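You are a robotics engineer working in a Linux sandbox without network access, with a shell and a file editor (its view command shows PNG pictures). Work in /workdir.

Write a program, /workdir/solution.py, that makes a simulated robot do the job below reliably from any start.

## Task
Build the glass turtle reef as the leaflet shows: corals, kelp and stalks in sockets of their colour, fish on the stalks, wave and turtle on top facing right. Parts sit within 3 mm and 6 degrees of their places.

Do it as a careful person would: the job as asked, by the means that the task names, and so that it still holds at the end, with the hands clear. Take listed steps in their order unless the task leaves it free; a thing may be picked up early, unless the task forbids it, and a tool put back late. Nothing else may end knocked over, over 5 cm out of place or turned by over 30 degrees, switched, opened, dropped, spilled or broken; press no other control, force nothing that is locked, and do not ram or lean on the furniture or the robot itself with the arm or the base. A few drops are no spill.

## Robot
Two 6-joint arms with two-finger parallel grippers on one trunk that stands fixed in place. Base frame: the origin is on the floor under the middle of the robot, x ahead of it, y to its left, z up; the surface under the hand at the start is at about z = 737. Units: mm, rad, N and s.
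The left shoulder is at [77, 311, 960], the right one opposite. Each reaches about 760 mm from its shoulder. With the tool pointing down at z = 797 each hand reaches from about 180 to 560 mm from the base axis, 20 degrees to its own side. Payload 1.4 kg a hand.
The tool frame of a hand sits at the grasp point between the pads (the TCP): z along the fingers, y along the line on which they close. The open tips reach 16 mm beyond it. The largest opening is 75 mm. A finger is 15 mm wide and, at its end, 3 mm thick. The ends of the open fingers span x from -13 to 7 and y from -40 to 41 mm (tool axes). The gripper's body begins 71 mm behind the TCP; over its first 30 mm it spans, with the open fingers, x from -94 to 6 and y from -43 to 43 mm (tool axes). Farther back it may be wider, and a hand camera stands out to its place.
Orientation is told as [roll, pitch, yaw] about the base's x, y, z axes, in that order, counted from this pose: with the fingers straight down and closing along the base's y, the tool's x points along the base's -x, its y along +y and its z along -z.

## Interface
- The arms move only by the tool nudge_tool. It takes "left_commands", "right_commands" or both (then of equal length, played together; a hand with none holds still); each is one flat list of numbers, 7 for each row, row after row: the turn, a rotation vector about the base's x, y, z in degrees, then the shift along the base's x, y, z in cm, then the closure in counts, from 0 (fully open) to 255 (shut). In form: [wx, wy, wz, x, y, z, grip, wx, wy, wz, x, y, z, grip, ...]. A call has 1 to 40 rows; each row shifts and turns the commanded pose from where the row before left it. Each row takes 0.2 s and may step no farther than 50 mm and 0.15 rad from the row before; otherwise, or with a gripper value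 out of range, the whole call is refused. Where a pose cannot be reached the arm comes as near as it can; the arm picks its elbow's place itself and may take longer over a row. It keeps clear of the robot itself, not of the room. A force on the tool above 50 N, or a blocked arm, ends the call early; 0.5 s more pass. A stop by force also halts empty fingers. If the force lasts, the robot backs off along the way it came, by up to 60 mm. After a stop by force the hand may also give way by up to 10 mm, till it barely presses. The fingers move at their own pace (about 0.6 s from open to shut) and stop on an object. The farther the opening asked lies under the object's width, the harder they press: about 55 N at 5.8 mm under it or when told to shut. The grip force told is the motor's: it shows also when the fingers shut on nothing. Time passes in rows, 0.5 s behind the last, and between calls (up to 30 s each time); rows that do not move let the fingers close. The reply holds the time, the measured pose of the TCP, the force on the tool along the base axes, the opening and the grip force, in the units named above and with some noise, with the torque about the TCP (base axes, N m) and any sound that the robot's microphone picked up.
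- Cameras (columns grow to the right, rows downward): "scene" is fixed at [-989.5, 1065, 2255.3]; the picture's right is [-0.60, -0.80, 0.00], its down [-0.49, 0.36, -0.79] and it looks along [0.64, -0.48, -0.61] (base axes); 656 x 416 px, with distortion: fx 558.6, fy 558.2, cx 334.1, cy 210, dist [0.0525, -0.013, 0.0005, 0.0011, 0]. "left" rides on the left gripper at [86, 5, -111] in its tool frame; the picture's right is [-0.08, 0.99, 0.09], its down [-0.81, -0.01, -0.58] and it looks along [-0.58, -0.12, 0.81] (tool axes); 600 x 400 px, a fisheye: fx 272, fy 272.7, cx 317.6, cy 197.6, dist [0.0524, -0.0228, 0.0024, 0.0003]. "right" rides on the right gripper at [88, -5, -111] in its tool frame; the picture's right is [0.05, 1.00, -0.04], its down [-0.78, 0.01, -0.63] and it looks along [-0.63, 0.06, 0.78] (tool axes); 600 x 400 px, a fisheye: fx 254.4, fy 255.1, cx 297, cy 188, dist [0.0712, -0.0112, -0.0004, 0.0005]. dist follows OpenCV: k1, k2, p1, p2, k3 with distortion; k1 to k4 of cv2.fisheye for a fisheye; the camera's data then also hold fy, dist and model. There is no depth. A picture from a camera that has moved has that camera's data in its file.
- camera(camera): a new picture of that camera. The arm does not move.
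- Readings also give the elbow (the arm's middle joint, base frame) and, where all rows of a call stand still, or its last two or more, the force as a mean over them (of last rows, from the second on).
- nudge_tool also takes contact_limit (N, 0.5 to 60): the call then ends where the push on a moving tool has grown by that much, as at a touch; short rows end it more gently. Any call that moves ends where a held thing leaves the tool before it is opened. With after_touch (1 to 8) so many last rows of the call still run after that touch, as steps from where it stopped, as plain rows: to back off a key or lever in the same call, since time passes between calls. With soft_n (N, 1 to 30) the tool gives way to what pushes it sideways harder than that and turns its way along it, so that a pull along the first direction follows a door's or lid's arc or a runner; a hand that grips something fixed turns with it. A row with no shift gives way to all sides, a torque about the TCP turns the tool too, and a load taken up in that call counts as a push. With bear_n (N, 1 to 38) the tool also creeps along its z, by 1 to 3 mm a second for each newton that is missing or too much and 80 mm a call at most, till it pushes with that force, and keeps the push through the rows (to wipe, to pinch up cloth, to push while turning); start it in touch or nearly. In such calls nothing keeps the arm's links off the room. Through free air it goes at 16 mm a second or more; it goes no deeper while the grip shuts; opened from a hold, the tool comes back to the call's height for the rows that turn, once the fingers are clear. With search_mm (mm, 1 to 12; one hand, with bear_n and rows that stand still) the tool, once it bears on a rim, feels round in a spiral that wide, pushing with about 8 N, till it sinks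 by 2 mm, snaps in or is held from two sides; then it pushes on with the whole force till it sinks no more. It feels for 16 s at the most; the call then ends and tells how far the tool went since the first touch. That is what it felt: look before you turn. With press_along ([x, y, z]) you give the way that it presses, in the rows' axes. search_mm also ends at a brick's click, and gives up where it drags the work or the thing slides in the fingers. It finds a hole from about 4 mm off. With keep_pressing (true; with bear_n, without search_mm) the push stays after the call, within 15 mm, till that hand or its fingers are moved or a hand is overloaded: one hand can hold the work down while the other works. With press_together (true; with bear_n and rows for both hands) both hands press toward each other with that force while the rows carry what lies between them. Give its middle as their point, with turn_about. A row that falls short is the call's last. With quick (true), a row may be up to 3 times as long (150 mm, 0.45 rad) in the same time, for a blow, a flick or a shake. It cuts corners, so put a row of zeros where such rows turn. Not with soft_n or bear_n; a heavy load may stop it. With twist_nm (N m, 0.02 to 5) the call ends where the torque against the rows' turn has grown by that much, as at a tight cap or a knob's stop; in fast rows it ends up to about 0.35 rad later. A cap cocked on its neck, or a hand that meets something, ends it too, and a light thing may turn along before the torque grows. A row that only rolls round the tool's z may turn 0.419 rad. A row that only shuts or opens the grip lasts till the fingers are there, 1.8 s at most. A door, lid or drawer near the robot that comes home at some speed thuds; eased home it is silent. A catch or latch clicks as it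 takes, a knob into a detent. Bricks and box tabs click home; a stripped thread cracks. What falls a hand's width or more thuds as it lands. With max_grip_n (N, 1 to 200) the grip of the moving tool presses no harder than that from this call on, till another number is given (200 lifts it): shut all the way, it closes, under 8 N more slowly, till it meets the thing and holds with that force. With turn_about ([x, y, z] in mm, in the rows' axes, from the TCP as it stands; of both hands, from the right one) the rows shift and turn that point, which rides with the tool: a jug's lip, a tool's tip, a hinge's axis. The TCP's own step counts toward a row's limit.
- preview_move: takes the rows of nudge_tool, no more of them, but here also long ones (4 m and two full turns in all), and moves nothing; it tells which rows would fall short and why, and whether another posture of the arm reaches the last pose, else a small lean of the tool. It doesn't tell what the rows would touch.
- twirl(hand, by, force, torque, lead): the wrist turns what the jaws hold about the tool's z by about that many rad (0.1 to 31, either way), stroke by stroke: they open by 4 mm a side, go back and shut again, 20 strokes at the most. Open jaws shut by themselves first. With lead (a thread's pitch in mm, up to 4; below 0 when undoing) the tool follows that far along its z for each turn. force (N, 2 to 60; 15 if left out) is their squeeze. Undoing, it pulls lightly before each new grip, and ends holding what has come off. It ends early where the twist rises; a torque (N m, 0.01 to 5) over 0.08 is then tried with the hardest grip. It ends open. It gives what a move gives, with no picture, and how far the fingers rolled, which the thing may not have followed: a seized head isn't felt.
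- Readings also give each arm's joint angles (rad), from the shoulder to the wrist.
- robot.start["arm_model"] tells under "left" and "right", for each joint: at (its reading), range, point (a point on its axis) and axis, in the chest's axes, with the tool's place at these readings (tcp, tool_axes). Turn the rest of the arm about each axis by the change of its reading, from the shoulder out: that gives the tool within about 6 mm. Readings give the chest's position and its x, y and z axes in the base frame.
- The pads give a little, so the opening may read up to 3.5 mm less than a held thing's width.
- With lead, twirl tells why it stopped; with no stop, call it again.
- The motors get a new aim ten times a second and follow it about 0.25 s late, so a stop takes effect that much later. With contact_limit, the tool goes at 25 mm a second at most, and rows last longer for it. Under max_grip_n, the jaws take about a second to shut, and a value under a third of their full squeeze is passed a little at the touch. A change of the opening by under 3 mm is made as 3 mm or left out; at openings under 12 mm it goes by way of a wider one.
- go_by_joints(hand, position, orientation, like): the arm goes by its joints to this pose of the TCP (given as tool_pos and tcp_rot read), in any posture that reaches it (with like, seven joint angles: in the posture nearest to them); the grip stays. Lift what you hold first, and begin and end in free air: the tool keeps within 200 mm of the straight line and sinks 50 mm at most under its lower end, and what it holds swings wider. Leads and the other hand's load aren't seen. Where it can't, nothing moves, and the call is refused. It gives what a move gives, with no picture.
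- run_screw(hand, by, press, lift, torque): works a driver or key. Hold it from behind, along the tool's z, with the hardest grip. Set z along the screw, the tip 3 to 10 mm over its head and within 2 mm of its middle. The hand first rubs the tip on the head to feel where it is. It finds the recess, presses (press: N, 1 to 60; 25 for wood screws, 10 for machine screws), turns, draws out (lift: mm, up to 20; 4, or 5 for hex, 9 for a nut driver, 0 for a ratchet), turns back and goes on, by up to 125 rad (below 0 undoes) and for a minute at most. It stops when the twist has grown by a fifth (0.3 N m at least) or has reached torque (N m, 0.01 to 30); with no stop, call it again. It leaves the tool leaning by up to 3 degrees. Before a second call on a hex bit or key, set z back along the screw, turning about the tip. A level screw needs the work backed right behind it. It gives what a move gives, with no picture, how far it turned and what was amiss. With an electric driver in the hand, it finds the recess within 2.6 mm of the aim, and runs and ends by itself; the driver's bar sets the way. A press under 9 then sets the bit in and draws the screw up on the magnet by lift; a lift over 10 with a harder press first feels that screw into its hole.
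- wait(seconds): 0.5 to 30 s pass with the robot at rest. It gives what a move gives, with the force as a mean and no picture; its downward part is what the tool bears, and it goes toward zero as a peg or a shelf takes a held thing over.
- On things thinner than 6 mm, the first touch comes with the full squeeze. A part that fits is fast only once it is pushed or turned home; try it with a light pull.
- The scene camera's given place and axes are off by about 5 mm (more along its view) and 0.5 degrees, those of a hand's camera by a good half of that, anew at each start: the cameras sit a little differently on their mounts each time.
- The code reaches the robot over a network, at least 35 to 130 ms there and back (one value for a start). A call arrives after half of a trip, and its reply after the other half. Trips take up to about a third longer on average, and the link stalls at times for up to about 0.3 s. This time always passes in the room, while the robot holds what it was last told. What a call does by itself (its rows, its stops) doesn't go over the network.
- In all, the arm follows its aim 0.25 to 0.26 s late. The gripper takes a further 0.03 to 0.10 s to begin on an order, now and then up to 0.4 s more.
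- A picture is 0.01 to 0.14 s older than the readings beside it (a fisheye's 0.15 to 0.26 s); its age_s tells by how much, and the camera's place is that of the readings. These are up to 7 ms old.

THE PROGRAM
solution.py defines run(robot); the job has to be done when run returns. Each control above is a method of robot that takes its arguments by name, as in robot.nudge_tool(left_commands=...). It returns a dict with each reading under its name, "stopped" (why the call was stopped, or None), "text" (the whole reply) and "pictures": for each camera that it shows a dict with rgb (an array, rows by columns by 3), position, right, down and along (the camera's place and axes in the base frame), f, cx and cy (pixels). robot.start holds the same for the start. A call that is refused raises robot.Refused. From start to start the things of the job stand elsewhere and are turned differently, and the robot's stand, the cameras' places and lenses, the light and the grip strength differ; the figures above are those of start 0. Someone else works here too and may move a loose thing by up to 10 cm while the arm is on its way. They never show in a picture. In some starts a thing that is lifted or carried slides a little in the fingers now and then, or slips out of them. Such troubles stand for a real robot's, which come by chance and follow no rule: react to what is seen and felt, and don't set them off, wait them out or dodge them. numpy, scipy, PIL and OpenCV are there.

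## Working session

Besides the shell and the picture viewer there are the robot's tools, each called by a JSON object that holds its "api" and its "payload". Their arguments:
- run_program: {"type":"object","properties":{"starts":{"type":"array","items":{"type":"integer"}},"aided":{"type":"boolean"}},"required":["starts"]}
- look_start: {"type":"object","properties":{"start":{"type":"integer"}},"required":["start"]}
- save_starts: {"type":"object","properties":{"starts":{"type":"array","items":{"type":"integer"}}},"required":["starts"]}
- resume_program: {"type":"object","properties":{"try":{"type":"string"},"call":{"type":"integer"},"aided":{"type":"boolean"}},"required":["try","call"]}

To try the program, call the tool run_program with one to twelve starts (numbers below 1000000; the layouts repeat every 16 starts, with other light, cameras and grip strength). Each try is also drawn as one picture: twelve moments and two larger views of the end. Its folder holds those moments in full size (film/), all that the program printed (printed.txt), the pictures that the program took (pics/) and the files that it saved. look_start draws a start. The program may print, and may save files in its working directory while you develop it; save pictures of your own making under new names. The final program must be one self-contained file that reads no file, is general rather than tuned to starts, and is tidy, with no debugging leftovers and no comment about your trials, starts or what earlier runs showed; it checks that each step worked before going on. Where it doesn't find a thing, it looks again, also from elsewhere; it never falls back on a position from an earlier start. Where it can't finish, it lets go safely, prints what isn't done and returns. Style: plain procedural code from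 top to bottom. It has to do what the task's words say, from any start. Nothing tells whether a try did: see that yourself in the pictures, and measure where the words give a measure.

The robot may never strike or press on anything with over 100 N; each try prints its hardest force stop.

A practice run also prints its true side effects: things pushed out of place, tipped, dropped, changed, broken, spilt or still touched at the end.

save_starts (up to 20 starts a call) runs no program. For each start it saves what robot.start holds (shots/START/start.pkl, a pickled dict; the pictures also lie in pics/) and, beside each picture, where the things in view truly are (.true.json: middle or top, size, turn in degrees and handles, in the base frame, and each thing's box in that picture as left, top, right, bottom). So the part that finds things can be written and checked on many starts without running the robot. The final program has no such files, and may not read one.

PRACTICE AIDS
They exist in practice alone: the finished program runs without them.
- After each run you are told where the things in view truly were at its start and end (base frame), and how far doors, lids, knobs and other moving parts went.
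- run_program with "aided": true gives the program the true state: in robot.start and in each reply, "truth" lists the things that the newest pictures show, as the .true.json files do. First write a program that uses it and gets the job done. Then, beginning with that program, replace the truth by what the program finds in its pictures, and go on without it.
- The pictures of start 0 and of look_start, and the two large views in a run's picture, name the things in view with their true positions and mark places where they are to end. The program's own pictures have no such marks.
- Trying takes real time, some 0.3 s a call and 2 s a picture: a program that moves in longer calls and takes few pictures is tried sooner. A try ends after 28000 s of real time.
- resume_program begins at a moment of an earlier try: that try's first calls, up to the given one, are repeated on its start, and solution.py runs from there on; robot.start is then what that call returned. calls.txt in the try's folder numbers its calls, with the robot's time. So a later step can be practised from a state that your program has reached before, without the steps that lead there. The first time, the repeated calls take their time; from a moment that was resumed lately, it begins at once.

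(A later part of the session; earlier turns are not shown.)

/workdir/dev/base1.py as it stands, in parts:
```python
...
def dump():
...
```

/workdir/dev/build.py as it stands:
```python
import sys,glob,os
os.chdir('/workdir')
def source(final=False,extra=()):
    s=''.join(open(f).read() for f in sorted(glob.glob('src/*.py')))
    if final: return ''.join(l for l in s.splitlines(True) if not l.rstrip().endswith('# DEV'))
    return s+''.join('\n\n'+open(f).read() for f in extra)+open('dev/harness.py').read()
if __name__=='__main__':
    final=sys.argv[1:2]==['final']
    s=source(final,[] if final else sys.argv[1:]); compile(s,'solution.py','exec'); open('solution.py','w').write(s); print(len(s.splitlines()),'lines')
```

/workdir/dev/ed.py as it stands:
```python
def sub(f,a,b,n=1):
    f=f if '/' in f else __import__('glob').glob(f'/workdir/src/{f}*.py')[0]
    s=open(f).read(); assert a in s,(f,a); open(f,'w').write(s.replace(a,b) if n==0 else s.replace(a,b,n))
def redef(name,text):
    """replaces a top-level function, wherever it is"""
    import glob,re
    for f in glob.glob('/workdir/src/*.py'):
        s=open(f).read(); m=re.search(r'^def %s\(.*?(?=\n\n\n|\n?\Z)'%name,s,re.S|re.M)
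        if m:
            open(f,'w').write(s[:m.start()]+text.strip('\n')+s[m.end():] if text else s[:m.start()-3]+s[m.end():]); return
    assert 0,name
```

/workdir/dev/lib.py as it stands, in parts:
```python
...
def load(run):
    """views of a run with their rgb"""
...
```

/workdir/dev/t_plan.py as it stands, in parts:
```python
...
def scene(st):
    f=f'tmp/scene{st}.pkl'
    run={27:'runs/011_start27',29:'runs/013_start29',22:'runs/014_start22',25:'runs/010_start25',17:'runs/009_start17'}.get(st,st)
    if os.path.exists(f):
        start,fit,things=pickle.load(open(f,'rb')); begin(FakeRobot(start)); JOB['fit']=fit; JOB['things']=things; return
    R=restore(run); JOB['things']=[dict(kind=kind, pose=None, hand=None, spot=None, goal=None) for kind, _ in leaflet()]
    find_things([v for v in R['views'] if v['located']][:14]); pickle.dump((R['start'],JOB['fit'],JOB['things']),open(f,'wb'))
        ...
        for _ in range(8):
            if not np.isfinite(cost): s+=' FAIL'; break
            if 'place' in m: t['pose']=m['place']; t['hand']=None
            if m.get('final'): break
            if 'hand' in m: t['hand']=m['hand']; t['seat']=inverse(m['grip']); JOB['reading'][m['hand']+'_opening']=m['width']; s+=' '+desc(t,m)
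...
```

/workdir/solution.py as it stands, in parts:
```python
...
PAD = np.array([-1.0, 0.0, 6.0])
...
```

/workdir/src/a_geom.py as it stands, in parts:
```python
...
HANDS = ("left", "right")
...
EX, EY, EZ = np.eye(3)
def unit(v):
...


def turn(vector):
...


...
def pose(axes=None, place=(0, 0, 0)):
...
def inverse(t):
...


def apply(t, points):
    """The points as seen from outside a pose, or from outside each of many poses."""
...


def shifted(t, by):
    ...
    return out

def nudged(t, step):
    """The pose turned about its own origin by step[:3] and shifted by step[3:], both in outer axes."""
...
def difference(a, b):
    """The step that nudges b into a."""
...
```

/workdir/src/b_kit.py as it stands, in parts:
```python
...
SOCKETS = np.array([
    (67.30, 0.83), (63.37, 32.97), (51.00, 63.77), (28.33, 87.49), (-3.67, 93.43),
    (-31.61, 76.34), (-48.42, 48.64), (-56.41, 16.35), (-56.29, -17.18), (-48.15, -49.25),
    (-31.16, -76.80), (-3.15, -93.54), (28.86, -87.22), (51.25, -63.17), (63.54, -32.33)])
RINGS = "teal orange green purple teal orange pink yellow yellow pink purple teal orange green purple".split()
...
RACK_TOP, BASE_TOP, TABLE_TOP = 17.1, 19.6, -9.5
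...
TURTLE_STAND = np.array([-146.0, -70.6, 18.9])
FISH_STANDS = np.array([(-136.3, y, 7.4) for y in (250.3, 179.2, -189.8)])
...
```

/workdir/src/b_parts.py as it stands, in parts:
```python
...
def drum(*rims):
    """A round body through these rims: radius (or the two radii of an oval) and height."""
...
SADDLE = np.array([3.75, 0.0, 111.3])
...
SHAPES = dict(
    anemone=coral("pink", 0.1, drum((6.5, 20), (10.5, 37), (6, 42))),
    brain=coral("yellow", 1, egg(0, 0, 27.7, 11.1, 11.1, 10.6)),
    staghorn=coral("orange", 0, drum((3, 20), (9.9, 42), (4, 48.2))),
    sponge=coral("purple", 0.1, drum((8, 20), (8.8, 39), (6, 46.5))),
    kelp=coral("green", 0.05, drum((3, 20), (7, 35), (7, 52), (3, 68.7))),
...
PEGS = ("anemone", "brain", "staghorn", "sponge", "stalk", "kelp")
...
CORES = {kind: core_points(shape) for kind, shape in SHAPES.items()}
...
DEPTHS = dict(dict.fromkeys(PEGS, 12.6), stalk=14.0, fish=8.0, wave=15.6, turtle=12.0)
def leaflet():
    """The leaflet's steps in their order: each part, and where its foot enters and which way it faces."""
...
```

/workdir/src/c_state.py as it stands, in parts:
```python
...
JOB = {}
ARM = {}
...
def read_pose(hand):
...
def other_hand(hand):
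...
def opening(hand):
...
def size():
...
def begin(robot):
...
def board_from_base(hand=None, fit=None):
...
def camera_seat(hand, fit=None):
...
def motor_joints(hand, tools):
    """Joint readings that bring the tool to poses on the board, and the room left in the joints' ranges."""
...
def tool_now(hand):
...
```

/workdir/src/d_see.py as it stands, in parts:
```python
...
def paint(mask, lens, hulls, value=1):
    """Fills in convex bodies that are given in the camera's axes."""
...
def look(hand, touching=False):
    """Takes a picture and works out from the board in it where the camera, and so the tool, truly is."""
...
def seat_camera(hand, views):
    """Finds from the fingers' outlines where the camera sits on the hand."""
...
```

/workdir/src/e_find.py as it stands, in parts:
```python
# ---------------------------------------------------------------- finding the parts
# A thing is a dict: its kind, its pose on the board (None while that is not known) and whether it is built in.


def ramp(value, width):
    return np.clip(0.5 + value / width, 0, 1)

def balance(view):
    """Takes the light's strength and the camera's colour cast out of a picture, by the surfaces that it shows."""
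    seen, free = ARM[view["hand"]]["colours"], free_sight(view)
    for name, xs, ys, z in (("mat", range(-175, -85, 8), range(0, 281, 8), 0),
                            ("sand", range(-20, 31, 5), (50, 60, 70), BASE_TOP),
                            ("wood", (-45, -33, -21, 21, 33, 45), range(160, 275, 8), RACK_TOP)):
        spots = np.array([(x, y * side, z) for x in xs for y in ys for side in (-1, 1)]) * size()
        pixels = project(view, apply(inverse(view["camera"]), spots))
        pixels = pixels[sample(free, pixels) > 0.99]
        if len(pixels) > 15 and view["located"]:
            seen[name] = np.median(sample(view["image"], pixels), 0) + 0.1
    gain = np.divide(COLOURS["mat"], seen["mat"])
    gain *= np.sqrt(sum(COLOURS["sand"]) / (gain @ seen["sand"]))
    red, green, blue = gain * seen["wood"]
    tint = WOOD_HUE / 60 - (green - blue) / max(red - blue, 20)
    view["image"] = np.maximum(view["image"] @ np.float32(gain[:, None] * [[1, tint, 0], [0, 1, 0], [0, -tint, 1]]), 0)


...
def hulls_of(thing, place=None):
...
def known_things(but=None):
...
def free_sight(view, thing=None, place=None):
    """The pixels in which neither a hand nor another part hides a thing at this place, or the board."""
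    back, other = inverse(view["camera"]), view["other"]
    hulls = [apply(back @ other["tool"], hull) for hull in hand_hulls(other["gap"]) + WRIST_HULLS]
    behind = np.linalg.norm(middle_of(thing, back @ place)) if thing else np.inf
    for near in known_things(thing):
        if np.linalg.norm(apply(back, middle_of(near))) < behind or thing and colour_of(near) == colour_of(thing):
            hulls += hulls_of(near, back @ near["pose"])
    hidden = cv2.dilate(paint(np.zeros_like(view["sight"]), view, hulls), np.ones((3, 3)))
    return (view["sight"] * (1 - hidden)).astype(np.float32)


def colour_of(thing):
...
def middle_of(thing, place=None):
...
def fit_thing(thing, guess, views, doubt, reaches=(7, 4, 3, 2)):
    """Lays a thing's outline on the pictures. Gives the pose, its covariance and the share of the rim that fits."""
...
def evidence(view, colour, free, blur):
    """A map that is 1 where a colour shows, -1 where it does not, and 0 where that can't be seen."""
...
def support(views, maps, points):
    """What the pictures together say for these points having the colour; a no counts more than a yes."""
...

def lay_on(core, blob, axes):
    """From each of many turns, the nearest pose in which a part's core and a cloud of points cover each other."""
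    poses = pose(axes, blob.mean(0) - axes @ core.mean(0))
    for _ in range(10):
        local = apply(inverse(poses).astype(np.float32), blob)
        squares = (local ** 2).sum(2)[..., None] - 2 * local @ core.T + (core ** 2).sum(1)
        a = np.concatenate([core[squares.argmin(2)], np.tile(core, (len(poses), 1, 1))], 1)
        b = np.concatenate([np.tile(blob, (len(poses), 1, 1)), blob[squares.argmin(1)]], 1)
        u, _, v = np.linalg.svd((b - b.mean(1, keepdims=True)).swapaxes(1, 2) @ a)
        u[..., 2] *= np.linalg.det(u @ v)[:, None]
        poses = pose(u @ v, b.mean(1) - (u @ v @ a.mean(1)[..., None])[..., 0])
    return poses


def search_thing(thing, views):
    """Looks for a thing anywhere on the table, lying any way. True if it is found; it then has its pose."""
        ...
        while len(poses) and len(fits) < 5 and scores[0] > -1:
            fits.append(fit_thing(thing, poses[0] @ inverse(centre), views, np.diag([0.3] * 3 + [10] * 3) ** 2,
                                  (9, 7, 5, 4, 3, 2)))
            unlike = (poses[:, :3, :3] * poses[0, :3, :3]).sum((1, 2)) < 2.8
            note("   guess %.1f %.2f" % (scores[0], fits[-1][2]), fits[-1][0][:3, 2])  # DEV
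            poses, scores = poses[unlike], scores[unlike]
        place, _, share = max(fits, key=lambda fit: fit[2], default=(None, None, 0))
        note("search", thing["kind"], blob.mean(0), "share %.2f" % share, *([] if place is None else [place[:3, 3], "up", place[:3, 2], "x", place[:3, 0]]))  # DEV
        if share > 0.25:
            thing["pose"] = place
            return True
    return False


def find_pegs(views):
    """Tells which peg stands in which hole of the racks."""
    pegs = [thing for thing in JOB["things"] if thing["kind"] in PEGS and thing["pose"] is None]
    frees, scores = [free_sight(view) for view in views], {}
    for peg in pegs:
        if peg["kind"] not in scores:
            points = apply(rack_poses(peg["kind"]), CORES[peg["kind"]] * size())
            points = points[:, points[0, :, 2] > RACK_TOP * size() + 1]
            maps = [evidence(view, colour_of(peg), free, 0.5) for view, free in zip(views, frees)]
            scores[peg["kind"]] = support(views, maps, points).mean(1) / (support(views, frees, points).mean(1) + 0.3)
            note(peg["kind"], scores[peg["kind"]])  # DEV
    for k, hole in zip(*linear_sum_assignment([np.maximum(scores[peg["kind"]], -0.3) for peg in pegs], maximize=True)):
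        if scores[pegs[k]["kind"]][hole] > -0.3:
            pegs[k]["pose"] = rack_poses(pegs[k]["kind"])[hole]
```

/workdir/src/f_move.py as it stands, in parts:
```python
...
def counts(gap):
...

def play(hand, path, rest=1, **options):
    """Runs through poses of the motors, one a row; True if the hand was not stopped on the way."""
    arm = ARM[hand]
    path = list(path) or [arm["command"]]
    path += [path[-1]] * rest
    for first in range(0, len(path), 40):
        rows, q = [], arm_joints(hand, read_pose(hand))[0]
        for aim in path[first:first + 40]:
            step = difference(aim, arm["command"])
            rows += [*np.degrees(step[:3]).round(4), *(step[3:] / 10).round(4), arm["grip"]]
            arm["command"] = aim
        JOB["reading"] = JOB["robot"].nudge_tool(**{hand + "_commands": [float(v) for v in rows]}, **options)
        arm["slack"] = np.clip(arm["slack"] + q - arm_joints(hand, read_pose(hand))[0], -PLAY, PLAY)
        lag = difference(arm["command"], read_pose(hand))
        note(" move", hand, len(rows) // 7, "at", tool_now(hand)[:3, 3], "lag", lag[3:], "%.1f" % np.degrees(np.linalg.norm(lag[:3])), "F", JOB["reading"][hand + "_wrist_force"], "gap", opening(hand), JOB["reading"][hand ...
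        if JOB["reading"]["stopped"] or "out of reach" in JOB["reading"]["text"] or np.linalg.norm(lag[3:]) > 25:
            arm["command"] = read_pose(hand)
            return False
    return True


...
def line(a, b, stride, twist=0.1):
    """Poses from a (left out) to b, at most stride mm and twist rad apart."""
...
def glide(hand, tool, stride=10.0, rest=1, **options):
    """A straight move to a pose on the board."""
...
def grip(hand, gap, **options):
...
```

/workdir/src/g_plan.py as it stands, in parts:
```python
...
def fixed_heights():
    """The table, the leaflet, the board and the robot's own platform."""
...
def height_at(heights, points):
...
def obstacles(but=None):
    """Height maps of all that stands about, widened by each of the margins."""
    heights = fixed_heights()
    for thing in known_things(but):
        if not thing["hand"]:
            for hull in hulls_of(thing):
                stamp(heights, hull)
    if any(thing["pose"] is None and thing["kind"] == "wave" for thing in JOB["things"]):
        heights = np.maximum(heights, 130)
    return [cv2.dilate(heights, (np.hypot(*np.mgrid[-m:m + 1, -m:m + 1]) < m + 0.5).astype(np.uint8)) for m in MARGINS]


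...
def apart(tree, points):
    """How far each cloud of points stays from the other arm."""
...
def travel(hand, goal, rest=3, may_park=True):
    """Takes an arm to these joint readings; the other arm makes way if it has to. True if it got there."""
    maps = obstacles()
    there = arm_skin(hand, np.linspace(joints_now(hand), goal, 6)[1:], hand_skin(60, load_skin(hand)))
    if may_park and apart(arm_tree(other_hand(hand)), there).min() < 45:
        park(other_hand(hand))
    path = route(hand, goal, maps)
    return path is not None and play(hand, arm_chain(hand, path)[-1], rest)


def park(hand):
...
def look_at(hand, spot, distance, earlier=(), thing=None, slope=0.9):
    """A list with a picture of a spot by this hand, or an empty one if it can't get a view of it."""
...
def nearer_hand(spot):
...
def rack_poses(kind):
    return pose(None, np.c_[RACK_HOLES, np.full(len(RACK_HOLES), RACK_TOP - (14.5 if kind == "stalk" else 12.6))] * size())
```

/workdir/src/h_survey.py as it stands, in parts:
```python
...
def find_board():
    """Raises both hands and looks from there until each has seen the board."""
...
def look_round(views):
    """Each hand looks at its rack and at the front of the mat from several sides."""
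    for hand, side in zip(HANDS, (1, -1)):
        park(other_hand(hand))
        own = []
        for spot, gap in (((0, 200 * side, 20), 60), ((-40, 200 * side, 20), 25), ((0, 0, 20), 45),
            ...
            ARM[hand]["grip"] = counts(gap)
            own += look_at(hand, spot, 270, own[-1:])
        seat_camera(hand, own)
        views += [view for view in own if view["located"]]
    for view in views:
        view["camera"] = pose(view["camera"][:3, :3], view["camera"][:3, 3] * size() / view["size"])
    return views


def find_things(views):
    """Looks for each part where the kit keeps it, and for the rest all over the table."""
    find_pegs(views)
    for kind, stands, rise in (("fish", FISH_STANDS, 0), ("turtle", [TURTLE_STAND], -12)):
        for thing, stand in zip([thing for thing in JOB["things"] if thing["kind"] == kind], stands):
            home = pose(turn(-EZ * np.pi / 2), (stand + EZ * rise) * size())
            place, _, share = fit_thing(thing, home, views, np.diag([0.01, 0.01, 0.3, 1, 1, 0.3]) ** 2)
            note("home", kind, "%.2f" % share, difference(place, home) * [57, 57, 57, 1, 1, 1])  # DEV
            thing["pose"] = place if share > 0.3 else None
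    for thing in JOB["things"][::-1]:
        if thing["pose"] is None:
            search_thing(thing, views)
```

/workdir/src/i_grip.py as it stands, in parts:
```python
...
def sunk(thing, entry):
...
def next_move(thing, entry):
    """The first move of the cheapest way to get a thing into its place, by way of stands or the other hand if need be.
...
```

```bash
cd /workdir; cat > src/j_handle.py <<'E'


# ---------------------------------------------------------------- taking and setting down

HOVER = 12.0
SEEK_PITCH = dict(dict.fromkeys(PEGS, 1.3), fish=0.7, wave=0.55, turtle=0.55)


def go_above(hand, tool, way):
    goal, room = motor_joints(hand, shifted(tool, way))
    return room > 0 and travel(hand, goal)


def let_go(hand, way):
    """Opens the fingers and draws the hand away."""
    thing, ARM[hand]["held"] = ARM[hand]["held"], None
    if thing and thing["hand"] == hand:
        thing["hand"] = None
    grip(hand, max(opening(hand) + SPREAD, 16))
    glide(hand, shifted(tool_now(hand), way), 9, 3)


def way_out(hand, thing, tool=None):
    """The way up that brings the fingers clear of a thing."""
    tool = tool_now(hand) if tool is None else tool
    return EZ * max(np.vstack(hulls_of(thing))[:, 2].max() + 30 - tool[2, 3], 25)


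def take(hand, thing, hold, width):
    """Takes a thing from where it rests, or from the other hand. True if this hand then holds it."""
    giver, tool = thing["hand"], thing["pose"] @ hold
    way = -BACK_OFF * tool[:3, 2] if giver else way_out(hand, thing, tool)
    ARM[hand]["grip"] = counts(width + SPREAD)
    if not go_above(hand, tool, way) or thing["pose"] is None or not confirm(thing, [look(hand)]):
        return False
    change, tool = difference(thing["pose"] @ hold, tool), thing["pose"] @ hold
    if np.linalg.norm(change[3:]) > 8 or np.linalg.norm(change[:3]) > 0.25:
        return False
    if np.linalg.norm(change[3:]) > 2 or np.linalg.norm(change[:3]) > 0.08:
        glide(hand, shifted(tool, way), rest=0)
    spot = apply(tool, PAD)
    if not (glide(hand, tool, 6, contact_limit=20) and settle(hand, tool, spot, 1.0) < 3):
        glide(hand, shifted(tool_now(hand), way))
        thing["vague"] = True
        return False
    grip(hand, 0, max_grip_n=15)
    note("TAKE", thing["kind"], hand, "gap %.1f of %.1f" % (opening(hand), width), "lean %.0f" % np.degrees(np.arccos(-tool[2, 2])))  # DEV
    if abs(opening(hand) - width) > 3.5 + 0.05 * width:
        grip(hand, max(opening(hand), width) + SPREAD)
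        glide(hand, shifted(tool_now(hand), way))
        thing["vague"] = True
        return False
    grip(hand, 0, max_grip_n=40)
    seat = inverse(tool_now(hand)) @ thing["pose"]
    seat[1, 3] -= apply(inverse(tool_now(hand)), spot)[1]
    if giver:
        let_go(giver, -BACK_OFF * tool_now(giver)[:3, 2])
    thing.update(hand=hand, seat=seat, width=opening(hand), goal=None)
    ARM[hand]["held"] = thing
    if not giver:
        start = ARM[hand]["command"]
        free = shifted(start, EZ * (DEPTHS[thing["kind"]] + 5))
        play(hand, line(start, free, 4) + line(free, shifted(start, EZ * 45), 10))
    return thing["hand"] == hand


def measure_held(hand, thing, spot):
    """Finds how the thing sits in the fingers, with both hands' cameras. Gives the pictures if that worked."""
    views = [look(hand)]
    views += look_at(other_hand(hand), spot, 190 if thing["kind"] == "wave" else 140, views, thing, 0.5)
    if thing["hand"] != hand:
        return []
    axes = block_diag(*[tool_now(hand)[:3, :3]] * 2)
    pivot = np.eye(6)
    pivot[3:, :3] = np.cross(np.eye(3), thing["pose"][:3, 3] - apply(tool_now(hand), PAD)).T
    doubt = pivot @ axes @ np.diag([0.04, 0.08, 0.05, 2, 0.6, 2]) ** 2 @ axes.T @ pivot.T
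    place, share = refind(thing, views, doubt)
    note("HELD", thing["kind"], len(views), "share %.2f" % share, difference(place, thing["pose"]) * [57, 57, 57, 1, 1, 1])  # DEV
    if share < LEAST_SHARE:
        return []
    thing.update(pose=place, seat=inverse(tool_now(hand)) @ place)
    return views


def lower(hand, thing, floor, stir):
    """Lowers a held thing step by step, stirring it a little, till something bears it or it is at this height."""
    arm = ARM[hand]
    slack = arm["command"][2, 3] - read_pose(hand)[2, 3]
    step = 5.0
    while thing["hand"] == hand and thing["pose"][2, 3] > floor:
        height = thing["pose"][2, 3]
        aim = shifted(arm["command"], EZ * (read_pose(hand)[2, 3] + slack - step - arm["command"][2, 3]))
        ring = [shifted(aim, stir * np.array([np.cos(a), np.sin(a), 0])) for a in np.arange(7) * np.pi / 3]
        if not play(hand, line(arm["command"], aim, 1.7) + ring + [aim], 1) or thing["hand"] != hand:
            break
        if height - thing["pose"][2, 3] < step - 1.7:
            break
        step = 4.0


def feel_in(hand, thing, entry):
    """Taps the thing's foot round the opening till it goes in, and pushes it home. True if it is home."""
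    depth, tool = DEPTHS[thing["kind"]] * size(), shifted(entry, 2 * EZ) @ inverse(thing["seat"])
    glide(hand, shifted(tool, 2 * EZ), 4)
    settle(hand, tool, entry[:3, 3] + 2 * EZ, 0.6)
    start = ARM[hand]["command"]
    for k in range(9 if thing["kind"] in PEGS else 20):
        aside = SEEK_PITCH[thing["kind"]] * np.sqrt(k) * np.array([np.cos(2.4 * k), np.sin(2.4 * k), 0])
        if k:
            play(hand, [shifted(ARM[hand]["command"], EZ * (start[2, 3] - ARM[hand]["command"][2, 3])), shifted(start, aside)])
        at = thing["hand"] and thing["pose"][:3, 3] - entry[:3, 3]  # DEV
        lower(hand, thing, entry[2, 3] - depth - 4, 2.0)
        for stir in (3.0, 5.0):
            if thing["hand"] == hand and 3 < entry[2, 3] - thing["pose"][2, 3] < depth - 1.5:
                lower(hand, thing, entry[2, 3] - depth - 4, stir)
        if thing["hand"] != hand:
            return False
        note("TAP", thing["kind"], k, at, thing["pose"][:3, 3] - entry[:3, 3], JOB["reading"][hand + "_wrist_force"])  # DEV
        if entry[2, 3] - thing["pose"][2, 3] > depth - 2.5:
            return True
    return False


def put(hand, thing, place):
    """Sets a held thing into a socket, on a stalk or on a stand. True if it is seen to sit there."""
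    entry = shifted(place, EZ * DEPTHS[thing["kind"]] * size())
    before = thing["seat"]
    if not go_above(hand, entry @ inverse(before), EZ * HOVER) or thing["hand"] != hand:
        return False
    views = measure_held(hand, thing, entry[:3, 3] + EZ * (HOVER + 25 * (thing["kind"] == "wave")))
    change = difference(inverse(thing["seat"]), inverse(before))
    if not views or np.linalg.norm(change[3:]) > 5 or np.linalg.norm(change[:3]) > 0.15:
        return False
    bearer = bearer_at(entry, thing)
    if bearer:
        rest = inverse(bearer["pose"]) @ entry
        if not confirm(bearer, views):
            return False
        entry = bearer["pose"] @ rest
    if not feel_in(hand, thing, entry):
        glide(hand, shifted(tool_now(hand), EZ * (HOVER + 4)), 4)
        return False
    play(hand, [read_pose(hand)])
    thing["pose"] = sunk(thing, entry)
    way = way_out(hand, thing)
    let_go(hand, way)
    return confirm(thing, [look(view["hand"]) for view in views])


def bearer_at(entry, thing):
    """The stalk or the wave on which a thing is to sit, if any."""
    kind = dict(fish="stalk", turtle="wave").get(thing["kind"])
    return next((other for other in known_things() if other["kind"] == kind
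                 and np.linalg.norm(other["pose"][:2, 3] - entry[:2, 3]) < 10), None)


def pass_over(thing, move):
    """Holds a thing out to the other hand, which takes it."""
    giver = thing["hand"]
    if go_above(giver, move["place"] @ inverse(thing["seat"]), 0 * EZ) and thing["hand"] == giver:
        return measure_held(giver, thing, middle_of(thing)) and take(move["hand"], thing, move["grip"], move["width"])
    return False
E
cat > src/z_run.py <<'E'


# ---------------------------------------------------------------- the job


def entry_of(step):
    """Where the foot of this step's part enters, on the board or on the part that bears it."""
    kind, entry = leaflet()[step]
    entry = pose(entry[:3, :3], entry[:3, 3] * size())
    bearer = bearer_at(entry, dict(kind=kind))
    if bearer:
        top = SADDLE if kind == "turtle" else EZ * SHAPES["stalk"][0]["hull"][:, 2].max()
        entry[:3, 3] = apply(bearer["pose"], top * size())
        if kind == "turtle":
            entry[:3, :3] = bearer["pose"][:3, :3]
    return entry


def sits(thing, entry):
    if thing["pose"] is None or thing["hand"]:
        return False
    miss = difference(thing["pose"], sunk(thing, entry))
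    angle = np.arccos(min(thing["pose"][2, 2], 1)) if thing["kind"] in PEGS else np.linalg.norm(miss[:3])
    return np.linalg.norm(miss[3:]) < 2.5 and angle < np.radians(4.5)


def build_in(step):
    """Works at one step of the leaflet till its part is seen in its place. True if it is."""
    kind = leaflet()[step][0]
    for _ in range(25):
        if not find_lost():
            return False
        spare = [thing for thing in JOB["things"] if thing["kind"] == kind and thing["goal"] in (None, step)]
        entry = entry_of(step)
        for thing in spare:
            thing["goal"] = step if sits(thing, entry) else None
        if any(thing["goal"] == step for thing in spare):
            return True
        spare = [thing for thing in spare if thing["hand"]] or spare
        cost, move, thing = min((next_move(thing, entry) + (thing,) for thing in spare), key=lambda plan: plan[0])
        note("PLAN", step, kind, "%.1f" % cost, thing["pose"][:3, 3], move and [move.get("hand"), move.get("width"), move.get("final"), move["place"][:3, 3] if "place" in move else ""])  # DEV
        checkpoint()  # DEV
        if not np.isfinite(cost):
            return False
        if "place" not in move:
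            take(move["hand"], thing, move["grip"], move["width"])
        elif "hand" in move:
            pass_over(thing, move)
        else:
            put(thing["hand"], thing, move["place"])
    return False


def run(robot):
    begin(robot)
    find_things(look_round(find_board()))
    for step in range(len(leaflet())):
        note("STEP", step, build_in(step))
    for hand in HANDS:
        park(hand)
E
python3 - <<'E'
exec(open('dev/ed.py').read())
redef('settle','''
def settle(hand, tool, spot, within):
    """Leads the command on past the joints' friction, till the spot that rides with the tool is where it should be."""
    rider = apply(inverse(tool), spot)
    for k in range(5):
        miss = spot - apply(tool_now(hand), rider)
        step = board_from_base(hand)[:3, :3].T @ np.clip(0.8 * miss, -2.5, 2.5)
        if np.linalg.norm(miss * (1, 1, 0.7)) < within or k == 4 or not play(hand, [shifted(ARM[hand]["command"], step)]):
            return np.linalg.norm(miss)
''')
sub('f_move','''        if JOB["reading"]["stopped"] or''','''        follow_load(hand)
        if JOB["reading"]["stopped"] or''')
sub('f_move','''def play(''','''def follow_load(hand):
    """Keeps the pose of what a hand holds up to date, and notices when it has slipped out."""
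    thing = ARM[hand]["held"]
    if thing and opening(hand) < min(3.5, 0.5 * thing["width"]):
        note("DROPPED", thing["kind"], thing["pose"][:3, 3])  # DEV
        ARM[hand]["held"] = None
        lose(thing)
    elif thing:
        thing["pose"] = tool_now(hand) @ thing["seat"]


def play(''')
sub('d_see','''    balance(view)
''','''    follow_load(hand)
    balance(view)
''')
sub('g_plan','''    if may_park and apart(''','''    if may_park and not ARM[other_hand(hand)]["held"] and apart(''')
sub('g_plan','''    if any(thing["pose"] is None and thing["kind"] == "wave" for thing in JOB["things"]):
        heights = np.maximum(heights, 130)
''','''    for thing in JOB["things"]:
        if thing["pose"] is None:
            heights = np.maximum(heights, 125 if thing["kind"] == "wave" else 65)
''')
sub('c_state','spot=None, goal=None)','spot=None, goal=None, vague=False)')
sub('e_find','''    hidden = cv2.dilate(paint(np.zeros_like(view["sight"])''','''    if thing:
        hulls += [apply(back, (drum((11, BASE_TOP)) + np.r_[socket, 0]) * size())
                  for socket, colour in zip(SOCKETS, RINGS) if colour == colour_of(thing)]
    hidden = cv2.dilate(paint(np.zeros_like(view["sight"])''')
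sub('e_find','if share > 0.25:','if share > LEAST_SHARE:')
sub('e_find','''            thing["pose"] = place
            return True''','''            thing.update(pose=at_rest(thing, place), vague=True)
            return True''')
sub('e_find','''whether it is built in.
''','''whether it is built in.

LEAST_SHARE = 0.25
''')
sub('e_find','''def lay_on(''','''def presence(thing, views, poses):
    """For each pose, how well the pictures show the thing's colour in its place: 1 at best, 0 if they can't tell."""
    points = apply(poses, CORES[thing["kind"]] * size())
    frees = [free_sight(view, thing, poses[0]) for view in views]
    maps = [evidence(view, colour_of(thing), free, 1.0) for view, free in zip(views, frees)]
    bare = points[..., 2] > height_at(fixed_heights(), points) + 1
    return (support(views, maps, points) * bare).mean(1) / ((support(views, frees, points) * bare).mean(1) + 0.1)


def refind(thing, views, doubt):
    """Fits a thing near its known pose, and from farther off if that fits badly. Gives the pose and the share."""
    place, _, share = fit_thing(thing, thing["pose"], views, doubt)
    if share < (0.4 if thing["kind"] == "wave" else 0.55):
        steps = np.random.default_rng(0).multivariate_normal(np.zeros(6), 9 * doubt, 1500, method="cholesky")
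        poses = np.r_[[thing["pose"]], nudged(thing["pose"], steps)]
        for guess in poses[np.argsort(-presence(thing, views, poses))[:4]]:
            other, _, more = fit_thing(thing, guess, views, 4 * doubt, (9, 6, 4, 3, 2))
            if more > share + 0.08:
                place, share = other, more
    return place, share


def at_rest(thing, place):
    """A peg's pose with its foot down if it has two like ends, turned so that its y is level, and upright in a hole."""
    if thing["kind"] not in PEGS:
        return place
    foot, up = place[:3, 3], place[:3, 2]
    if thing["kind"] == "stalk" and up[2] < 0:
        foot, up = foot + up * SHAPES["stalk"][0]["hull"][:, 2].max() * size(), -up
    level = unit(np.cross(EZ, up + 1e-6 * EX))
    return pose(np.c_[np.cross(level, up), level, up] if up[2] < 0.95 else turn(level * np.arccos(min(up[2], 1))), foot)


def in_hole(thing):
    foot = thing["pose"][:3, 3]
    return thing["pose"][2, 2] > 0.95 and foot[2] < height_at(fixed_heights(), foot) - 6


def confirm(thing, views):
    """Checks that a thing is still where it is believed to be, and corrects its pose; if it is not, it is lost."""
    before, held = thing["pose"], in_hole(thing)
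    loose = [0.03, 0.03, 0.1, 0.3, 0.3, 1] if held else [0.03, 0.03, 0.1, 1.5, 1.5, 1]
    if thing["kind"] in PEGS and held and thing["kind"] != "stalk":
        place, share = before, 1
    else:
        place, share = refind(thing, views, np.diag(loose) ** 2)
    shown = presence(thing, views, place[None])[0]
    note("CONFIRM", thing["kind"], len(views), "share %.2f shown %.2f" % (share, shown), difference(place, before) * [57, 57, 57, 1, 1, 1])  # DEV
    if share > LEAST_SHARE and shown > -0.5:
        thing["pose"] = place
        if thing["hand"]:
            thing["seat"] = inverse(tool_now(thing["hand"])) @ place
        return True
    if not thing["hand"]:
        lose(thing)
    return False


def lose(thing):
    thing.update(spot=middle_of(thing), pose=None, hand=None, goal=None)


def lay_on(''')
s=open('src/h_survey.py').read()+'''

def inspect(thing):
    """Looks at a thing closely from two sides."""
    spot, views = middle_of(thing), []
    for hand in (nearer_hand(spot), other_hand(nearer_hand(spot)), nearer_hand(spot)):
        if len(views) < 2:
            views += look_at(hand, spot, 170 if thing["kind"] in ("wave", "turtle") else 130, views, thing)
    thing["vague"] = False
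    if views and confirm(thing, views):
        thing["pose"] = at_rest(thing, thing["pose"])


def find_lost():
    """Looks again for every thing whose place is not known: where it was last seen, then all round."""
    for attempt in range(4):
        lost = [thing for thing in JOB["things"] if thing["pose"] is None]
        if not lost:
            break
        views = []
        if attempt == 0 and lost[0]["spot"] is not None:
            spot = np.r_[lost[0]["spot"][:2], 20]
            for hand in 2 * (nearer_hand(spot), other_hand(nearer_hand(spot))):
                views += look_at(hand, spot, 230, views, slope=1.1)
        find_things(views or look_round([]))
    return all(thing["pose"] is not None for thing in JOB["things"])
'''
open('src/h_survey.py','w').write(s)
redef('find_things','''
def find_things(views):
    """Looks for each missing part where the kit keeps it, and for the rest all over the table."""
    find_pegs(views)
    for kind, stands, rise in (("fish", FISH_STANDS, 0), ("turtle", [TURTLE_STAND], -DEPTHS["turtle"])):
        for home in pose(turn(-EZ * np.pi / 2), (stands + EZ * rise) * size()):
            missing = [thing for thing in JOB["things"] if thing["kind"] == kind and thing["pose"] is None]
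            if missing and all(np.linalg.norm((thing["pose"] - home)[:3, 3]) > 15 for thing in known_things()):
                place, _, share = fit_thing(missing[0], home, views, np.diag([0.01, 0.01, 0.3, 1, 1, 0.3]) ** 2)
                note("home", kind, "%.2f" % share, difference(place, home) * [57, 57, 57, 1, 1, 1])  # DEV
                missing[0]["pose"] = place if share > 0.5 else None
    for thing in JOB["things"][::-1]:
        if thing["pose"] is None:
            search_thing(thing, views)
''')
sub('e_find','''    frees, scores = [free_sight(view) for view in views], {}
''','''    if not pegs:
        return
    frees, scores = [free_sight(view) for view in views], {}
''')
sub('e_find','''            note(peg["kind"], scores[peg["kind"]])  # DEV
''','')
sub('z_run','''        if not np.isfinite(cost):
            return False
        if "place"''','''        if thing["vague"] and not thing["hand"]:
            inspect(thing)
        elif not np.isfinite(cost):
            return False
        elif "place"''')
sub('h_survey','        seat_camera(hand, own)\n','        if own:\n            seat_camera(hand, own)\n')
sub('g_plan','(14.5 if kind == "stalk" else 12.6)','DEPTHS[kind]')
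E
cat > dev/harness.py <<'E'


# ---- development harness (never in the final file)
import pickle as _pickle, time as _time, traceback as _tb, os as _os
np.set_printoptions(precision=2, suppress=True, linewidth=250, legacy="1.25")
_REC = dict(calls=[], views=[], t0=_time.time(), base=0)
def note(*a):
    print("[%d]" % (len(_REC["calls"]) + _REC["base"]), *a, file=_REC.get("out"))
def keep_view(v):
    _REC["views"].append(dict({k: x for k, x in v.items() if not (isinstance(x, np.ndarray) and x.size > 1000) and k != "masks"}, n=len(_REC["calls"]), call=len(_REC["calls"]) + _REC["base"], seat=camera_seat(v["hand"]), board=board_from_base(), things=[dict(t) for t in JOB["things"]]))
def checkpoint():
    if "out" not in _REC: return
    _os.makedirs("ck", exist_ok=True)
    _pickle.dump(({k: v for k, v in JOB.items() if k not in ("robot", "reading")}, {h: {k: v for k, v in a.items() if k not in ("lens", "rays")} for h, a in ARM.items()}, {k: v for k, v in JOB["reading"].items() if k != "pictures"}), open("ck/%d.pkl" % (len(_REC["calls"]) + _REC["base"]), "wb"))
def resume(robot, run, call):
    class S: start = _pickle.load(open("/workdir/runs/%s/rec.pkl" % run, "rb"))["start"]
    begin(S); job, arm, reading = _pickle.load(open("/workdir/runs/%s/ck/%d.pkl" % (run, call), "rb"))
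    JOB.update(job, robot=robot, reading=reading); _REC.update(base=call, start=S.start)
    for h in HANDS: ARM[h].update(arm[h])
def extra_text(r):
    skip = ("left_", "right_", "chest", "time_s", "stopped", "text", "truth", "pictures", "left joints allow", "right joints allow", "stops so far")
    return {k: v for k, v in r.items() if not k.startswith(skip)} or ""
class _Rec:
    def __init__(s, robot): s.r = robot; s.start = robot.start; s.Refused = robot.Refused
    def __getattr__(s, name):
        def call(**kw):
            if _time.time() - _REC["t0"] > globals().get("_LIMIT", 1e9): raise TimeoutError()
            try: r = getattr(s.r, name)(**kw)
            except s.Refused as e:
                _REC["calls"].append((name, kw, str(e))); note("REFUSED", e); raise
            c = dict(r); c["pictures"] = {k: {a: b for a, b in p.items() if a != "rgb"} for k, p in r["pictures"].items()}
            _REC["calls"].append((name, kw, c))
            return r
        return call
_run = run
def run(robot):
    _REC["out"] = open("notes.txt", "w", buffering=1)
    try: _run(_Rec(robot))
    except TimeoutError: note("CUT by my own time limit")
    except Exception:
        note(_tb.format_exc()); raise
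    finally:
        note("real %.0f s cpu %.0f s" % (_time.time() - _REC["t0"], _time.process_time()))
        _pickle.dump(dict(start=_REC.get("start", robot.start), calls=_REC["calls"], views=_REC["views"], fit=JOB.get("fit"), things=JOB.get("things")), open("rec.pkl", "wb"))
E
cat > dev/x_some.py <<'E'
_LIMIT=900
def run(robot):
    begin(robot)
    find_things(look_round(find_board()))
    for step in ((0,2,10,15) if JOB['fit'][1]>30 else (18,19)):
        note("STEP", step, build_in(step))
    for hand in HANDS:
        park(hand)
E
python3 dev/build.py dev/x_some.py; head -5 runs/015_start25/calls.txt; sed -n '20,24p' runs/015_start25/calls.txt | cut -c1-100
```

```text
1776 lines
1 2.2 s nudge_tool
2 5.5 s nudge_tool
3 5.6 s camera
4 7.4 s camera
5 12.7 s nudge_tool
20 55.7 s camera
21 61.6 s nudge_tool
22 61.7 s camera
23 69.8 s nudge_tool
24 69.9 s camera
```

{"api": "run_program", "payload": {"starts": [19,18]}}

```text
start 19: the program ran to its end; ended at 591 s after 214 calls; force stops 0; side effects: reef brain on the floor; picture: runs/016_start19/film.png
truly, at the start (base frame, mm): brain coral middle [394.0, -201.0, 783.0], turned 62.0 degrees; anemone middle [378.0, 282.0, 785.0], turned 31.0 degrees; tube sponge middle [380.0, 231.0, 787.0], turned -138.0 degrees; fish stalk middle [461.0, -199.0, 793.0], turned -167.0 degrees; staghorn coral middle [376.0, 332.0, 788.0], turned 24.0 degrees; kelp frond middle [512.0, 236.0, 798.0], turned -22.0 degrees; tube sponge middle [443.0, 334.0, 787.0], turned -27.0 degrees; fish stalk middle [441.0, -79.0, 790.0], turned 140.0 degrees; staghorn coral middle [446.0, 233.0, 788.0], turned 92.0 degrees; kelp frond middle [509.0, 336.0, 798.0], turned -169.0 degrees; tube sponge middle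 [459.0, -149.0, 787.0], turned 21.0 degrees; fish stalk middle [391.0, -101.0, 793.0], turned 98.0 degrees; staghorn coral middle [524.0, -97.0, 788.0], turned -171.0 degrees; anemone middle [444.0, 284.0, 785.0], turned 102.0 degrees; brain coral middle [527.0, -197.0, 783.0], turned 169.0 degrees; little fish middle [305.0, 317.0, 779.0], turned -88.0 degrees
truly, at the end (base frame, mm): anemone middle [378.0, 282.0, 785.0], turned 31.0 degrees; tube sponge middle [380.0, 231.0, 787.0], turned -138.0 degrees; fish stalk middle [461.0, -199.0, 793.0], turned -167.0 degrees; staghorn coral middle [376.0, 332.0, 788.0], turned 24.0 degrees; kelp frond middle [512.0, 236.0, 798.0], turned -22.0 degrees; tube sponge middle [443.0, 334.0, 787.0], turned -27.0 degrees; fish stalk middle [441.0, -79.0, 790.0], turned 140.0 degrees; staghorn coral middle [446.0, 233.0, 788.0], turned 92.0 degrees; kelp frond middle [509.0, 337.0, 798.0], turned -169.0 degrees; tube sponge middle [459.0, -149.0, 787.0], turned 21.0 degrees; fish stalk middle [391.0, -101.0, 793.0], turned 98.0 degrees; staghorn coral middle [524.0, -97.0, 788.0], turned -171.0 degrees; anemone middle [405.0, 17.0, 787.0], turned -22.0 degrees; brain coral middle [527.0, -197.0, 783.0], turned 169.0 degrees; little fish middle [597.0, 14.0, 753.0], turned 67.0 degrees; little fish middle [308.0, 246.0, 779.0], turned -88.0 degrees

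start 18: the program ran to its end; ended at 249 s after 102 calls; force stops 0; side effects: none; picture: runs/016_start18/film.png
truly, at the start (base frame, mm): brain coral middle [429.0, 260.0, 772.0], turned 163.0 degrees; anemone middle [366.0, 207.0, 775.0], turned 127.0 degrees; tube sponge middle [518.0, -163.0, 776.0], turned 33.0 degrees; fish stalk middle [458.0, -265.0, 783.0], turned -36.0 degrees; staghorn coral middle [499.0, 165.0, 777.0], turned 74.0 degrees; kelp frond middle [363.0, 256.0, 788.0], turned 123.0 degrees; tube sponge middle [523.0, -261.0, 776.0], turned -147.0 degrees; fish stalk middle [452.0, -166.0, 783.0], turned 146.0 degrees; staghorn coral middle [494.0, 264.0, 777.0], turned 168.0 degrees; kelp frond middle [434.0, 160.0, 788.0], turned 128.0 degrees; tube sponge middle [369.0, 157.0, 776.0], turned -121.0 degrees; fish stalk middle [366.0, -175.0, 780.0], turned -95.0 degrees; staghorn coral middle [455.0, -216.0, 777.0], turned 144.0 degrees; anemone middle [431.0, 210.0, 775.0], turned -92.0 degrees; brain coral middle [393.0, -268.0, 772.0], turned 16.0 degrees; little fish middle [294.0, 240.0, 769.0], turned -87.0 degrees
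truly, at the end (base frame, mm): brain coral middle [429.0, 260.0, 772.0], turned 163.0 degrees; anemone middle [366.0, 207.0, 775.0], turned 127.0 degrees; tube sponge middle [518.0, -163.0, 776.0], turned 33.0 degrees; fish stalk middle [458.0, -265.0, 783.0], turned -36.0 degrees; staghorn coral middle [499.0, 165.0, 777.0], turned 74.0 degrees; kelp frond middle [363.0, 256.0, 788.0], turned 123.0 degrees; tube sponge middle [523.0, -261.0, 776.0], turned -147.0 degrees; fish stalk middle [452.0, -166.0, 783.0], turned 146.0 degrees; staghorn coral middle [494.0, 264.0, 777.0], turned 168.0 degrees; kelp frond middle [434.0, 160.0, 788.0], turned 128.0 degrees; tube sponge middle [369.0, 157.0, 776.0], turned -121.0 degrees; fish stalk middle [366.0, -175.0, 780.0], turned -95.0 degrees; staghorn coral middle [455.0, -216.0, 777.0], turned 144.0 degrees; anemone middle [431.0, 210.0, 775.0], turned -92.0 degrees; brain coral middle [393.0, -268.0, 772.0], turned 16.0 degrees; little fish middle [294.0, 240.0, 769.0], turned -87.0 degrees
```

```bash
cd /workdir; cat > dev/ev <<'E'
#!/bin/bash
# events of runs
for d in "$@"; do echo "== $d"; grep -E "^\[[0-9]+\] ([A-Z]{3}|search|real)|stopped|Error|^  File" $d/notes.txt | sed -E 's/ +/ /g; s/\[ /[/g; s/ \]/]/g; s/array//g' | cut -c1-${W:-150}; done
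E
chmod +x dev/ev; dev/ev runs/016_* | head -120
```

```text
== runs/016_start18
[22] search wave [-211.1 141.85 54.96] share 0.69 [-213.05 138.06 -12.76] up [-0. -0.01 1.] x [0.75 0.67 0.01]
[22] search stalk [-86.75 -167.56 43.16] share 0.82 [-85.73 -167.8 0.6] up [-0.01 0. 1.] x [0.99 0.13 0.01]
[22] PLAN 18 wave 0.8 [-213.05 138.06 -12.76] ['right', 20.918431042679796, None, '']
[26] CONFIRM wave 2 share 0.67 shown 0.29 [-1.05 -0.13 -0.43 0.34 -1.57 -0.01]
[26] PLAN 18 wave 0.8 [-212.71 136.5 -12.77] ['right', 20.915062424760006, None, '']
[29] CONFIRM wave 1 share 0.73 shown -0.00 [1.25 0.81 0.36 -1.63 1.48 0.19]
[32] TAKE wave right gap 20.5 of 20.9 lean 16
[34] PLAN 18 wave 10.3 [-214.04 138.57 30.77] ['left', 22.894239112903357, None, ([-87.56, 25.75, 140.62])]
[36] HELD wave 1 share 0.37 [-0.07 -0.81 2.4 0.84 1.94 0.58]
[38] CONFIRM wave 1 share 0.50 shown 0.14 [0.61 0.98 -1.92 -0.48 0.83 -0.41]
[40] TAKE wave left gap 25.7 of 22.9 lean 56
[43] PLAN 18 wave 5.0 [-92.29 28.33 136.19] ['right', 20.913483521830322, None, ([-87.28, 25.72, 140.63])]
[47] HELD wave 2 share 0.40 [1.03 0.34 -1.7 0.35 -0.71 1.35]
[49] CONFIRM wave 1 share 0.71 shown -0.19 [-1.07 0.45 2.03 -0.08 -0.57 -2.11]
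[55] TAKE wave right gap 20.2 of 20.9 lean 45
[58] PLAN 18 wave 0.0 [-85.73 25.52 139.4] [None, None, True, ([4.93, -0. , 24.27])]
[63] HELD wave 2 share 0.27 [-0.1 -0.15 1.7 0.89 0.53 -2.31]
[74] TAP wave 0 [1.33 -0.21 1.32] [1.36 -0.1 -17.86] [1.3, 2.1, 7.2]
[79] CONFIRM wave 2 share 0.39 shown -0.50 [0.01 0.14 -0.92 -0.06 -0.27 -0.32]
[79] STEP 18 True
[79] PLAN 19 turtle 0.9 [-143.96 -69.83 7.04] ['left', 34.62779770755688, None, '']
[82] CONFIRM turtle 1 share 0.83 shown 0.88 [-0.17 0.39 -0.09 -0.26 0.01 0.05]
[84] TAKE turtle left gap 34.5 of 34.6 lean 31
[86] PLAN 19 turtle 0.4 [-146.4 -68.62 50.24] [None, None, True, ([5.07, -3.99, 122.15])]
[88] HELD turtle 1 share 0.74 [0.4 -0.13 -0.29 -0.01 -1.4 -0.05]
[88] CONFIRM wave 1 share 0.39 shown -0.50 [0.38 -0.01 1.72 -0.13 -0.04 -0.37]
[96] TAP turtle 0 [-0.32 0.25 1.72] [1.83 -3.82 -11.93] [1.5, 0.3, 6.6]
[100] CONFIRM turtle 1 share 0.80 shown 0.84 [-1.2 0.39 -0.53 0.42 0.34 0.44]
[100] STEP 19 True
[102] real 322 s cpu 29 s
== runs/016_start19
[22] search wave [-110.9 32.35 28.95] share 0.48 [-80.27 -13.67 21.1] up [-0.68 0.73 0.08] x [-0.74 -0.67 -0.07]
[22] search stalk [-15.09 -144.65 57.11] share 0.00
[40] PLAN 0 anemone 0.0 [0. 214.76 4.49] ['left', 20.23954138986348, None, '']
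[42] CONFIRM anemone 1 share 1.00 shown 0.33 [0. 0. 0. 0. 0. 0.]
[45] TAKE anemone left gap 20.3 of 20.2 lean 0
[47] PLAN 0 anemone 0.0 [-0.26 215.71 47.1] [None, None, True, ([-48.28, -49.38, 7.02])]
[50] HELD anemone 1 share 0.41 [-19.33 30.08 16.88 -9.18 -8.45 3.08]
[50] PLAN 0 anemone 7.0 [-57.42 -57.06 36.15] [None, None, None, ([-0. , 215.68, 4.51])]
[56] HELD anemone 2 share 0.71 [-30.87 -9.56 -10.49 1.51 -9.27 6.14]
[56] PLAN 0 anemone 0.0 [1.07 205.19 36.13] [None, None, True, ([-48.32, -49.42, 7.02])]
[61] HELD anemone 1 share 0.42 [-2.97 1.58 -0.07 -1.44 -2.52 0.1]
[67] TAP anemone 0 [-0.12 0.12 1.34] [0.58 1.01 0.52] [-0.6, -2.7, 7.2]
[69] TAP anemone 1 [0.67 0.88 1.55] [0.57 1.14 0.41] [0.3, -1.7, 8.1]
[71] TAP anemone 2 [2.4 -1.02 1.71] [2.34 -0.49 0.46] [0.0, -2.7, 8.1]
[73] TAP anemone 3 [3.24 1.51 1.49] [3.25 1.61 0.68] [-1.4, -2.7, 8.5]
[75] TAP anemone 4 [1.79 0.35 1.79] [2.73 1.54 0.73] [1.7, -1.5, 6.2]
[77] TAP anemone 5 [5.23 -0.98 2.65] [4.84 -0.49 0.52] [-0.8, -1.2, 7.1]
[79] TAP anemone 6 [2.83 2.6 1.38] [2.86 2.71 0.69] [-0.8, -3.0, 8.3]
[81] TAP anemone 7 [1.68 -0.74 1.8] [2.59 0.31 0.34] [0.7, -1.9, 7.9]
[83] TAP anemone 8 [3.21 0.88 1.21] [3.2 1.1 0.51] [-2.3, -1.8, 9.6]
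[84] PLAN 0 anemone 0.0 [-45.57 -48.44 32.92] [None, None, True, ([-48.32, -49.43, 7.03])]
[86] HELD anemone 1 share 0.34 [-0.54 0.19 0.03 0.08 -0.03 -0.23]
[94] TAP anemone 0 [-0.1 -0.24 1.61] [1.29 1.5 -12.43] [-1.1, -2.9, 9.9]
[98] CONFIRM anemone 1 share 1.00 shown -0.24 [0. 0. 0. 0. 0. 0.]
[98] STEP 0 True
[98] PLAN 2 brain 0.4 [-65.93 -264.7 4.49] ['right', 22.282765265249164, None, '']
[101] CONFIRM brain 1 share 1.00 shown 0.49 [0. 0. 0. 0. 0. 0.]
[106] TAKE brain right gap 21.7 of 22.3 lean 0
[108] PLAN 2 brain 0.4 [-66.16 -265.29 47.12] [None, None, True, ([-56.5 , -17.24, 7.03])]
[110] HELD brain 1 share 0.51 [9.5 28.27 13.39 -19.42 7.48 -1.56]
[110] PLAN 2 brain 4.5 [-76.77 -10.01 30.18] [None, None, None, ([-66.27, -266.09, 4.52])]
[116] HELD brain 2 share 0.52 [15.21 -9.42 -8.11 6.97 10.31 12.54]
[116] PLAN 2 brain inf [-58.4 -256.04 43.12] None
[116] STEP 2 False
[116] PLAN 10 stalk 0.4 [-65.93 -164.81 3.1] ['left', 7.230864880622926, None, '']
[119] CONFIRM stalk 1 share 0.03 shown -1.22 [-0.83 -0.01 -0.01 -0. 0.03 0.]
[128] PLAN 10 stalk 0.4 [-66.34 -165.85 3.12] ['left', 7.236999613032559, None, '']
[128] PLAN 10 stalk 0.4 [-66.34 -165.85 3.12] ['left', 7.236999613032559, None, '']
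[128] PLAN 10 stalk 0.4 [-66.34 -165.85 3.12] ['left', 7.236999613032559, None, '']
[128] PLAN 10 stalk 0.4 [-66.34 -165.85 3.12] ['left', 7.236999613032559, None, '']
[128] PLAN 10 stalk 0.4 [-66.34 -165.85 3.12] ['left', 7.236999613032559, None, '']
[128] PLAN 10 stalk 0.4 [-66.34 -165.85 3.12] ['left', 7.236999613032559, None, '']
[128] PLAN 10 stalk 0.4 [-66.34 -165.85 3.12] ['left', 7.236999613032559, None, '']
[128] PLAN 10 stalk 0.4 [-66.34 -165.85 3.12] ['left', 7.236999613032559, None, '']
[128] PLAN 10 stalk 0.4 [-66.34 -165.85 3.12] ['left', 7.236999613032559, None, '']
[128] PLAN 10 stalk 0.4 [-66.34 -165.85 3.12] ['left', 7.236999613032559, None, '']
[128] PLAN 10 stalk 0.4 [-66.34 -165.85 3.12] ['left', 7.236999613032559, None, '']
[128] PLAN 10 stalk 0.4 [-66.34 -165.85 3.12] ['left', 7.236999613032559, None, '']
[128] PLAN 10 stalk 0.4 [-66.34 -165.85 3.12] ['left', 7.236999613032559, None, '']
[128] PLAN 10 stalk 0.4 [-66.34 -165.85 3.12] ['left', 7.236999613032559, None, '']
[128] PLAN 10 stalk 0.4 [-66.34 -165.85 3.12] ['left', 7.236999613032559, None, '']
[128] PLAN 10 stalk 0.4 [-66.34 -165.85 3.12] ['left', 7.236999613032559, None, '']
[128] PLAN 10 stalk 0.4 [-66.34 -165.85 3.12] ['left', 7.236999613032559, None, '']
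[128] PLAN 10 stalk 0.4 [-66.34 -165.85 3.12] ['left', 7.236999613032559, None, '']
[128] PLAN 10 stalk 0.4 [-66.34 -165.85 3.12] ['left', 7.236999613032559, None, '']
[128] PLAN 10 stalk 0.4 [-66.34 -165.85 3.12] ['left', 7.236999613032559, None, '']
[128] PLAN 10 stalk 0.4 [-66.34 -165.85 3.12] ['left', 7.236999613032559, None, '']
[128] PLAN 10 stalk 0.4 [-66.34 -165.85 3.12] ['left', 7.236999613032559, None, '']
[128] PLAN 10 stalk 0.4 [-66.34 -165.85 3.12] ['left', 7.236999613032559, None, '']
[128] PLAN 10 stalk 0.4 [-66.34 -165.85 3.12] ['left', 7.236999613032559, None, '']
[128] STEP 10 False
[128] PLAN 15 fish 2.3 [-136.38 250.19 7.65] ['left', 14.57451310957946, None, '']
[130] CONFIRM fish 1 share 0.57 shown 0.60 [-0.51 -0.95 2.93 -0.24 0.14 1.02]
[134] TAKE fish left gap 14.4 of 14.6 lean 29
[136] PLAN 15 fish 0.0 [-136.3 250.17 51.83] [None, None, True, ([67.65, 0.83, 60.32])]
[138] HELD fish 1 share 0.67 [2.91 0.35 -1.2 -0.15 -0.15 0.86]
[145] TAP fish 0 [0.18 0.25 1.65] [-0.13 1.17 -15.26] [3.2, -0.6, 0.4]
[149] CONFIRM fish 1 share 0.00 shown -1.36 [0. 0. 0. 0. 0. 0.]
[212] STEP 15 False
[214] real 733 s cpu 116 s
```

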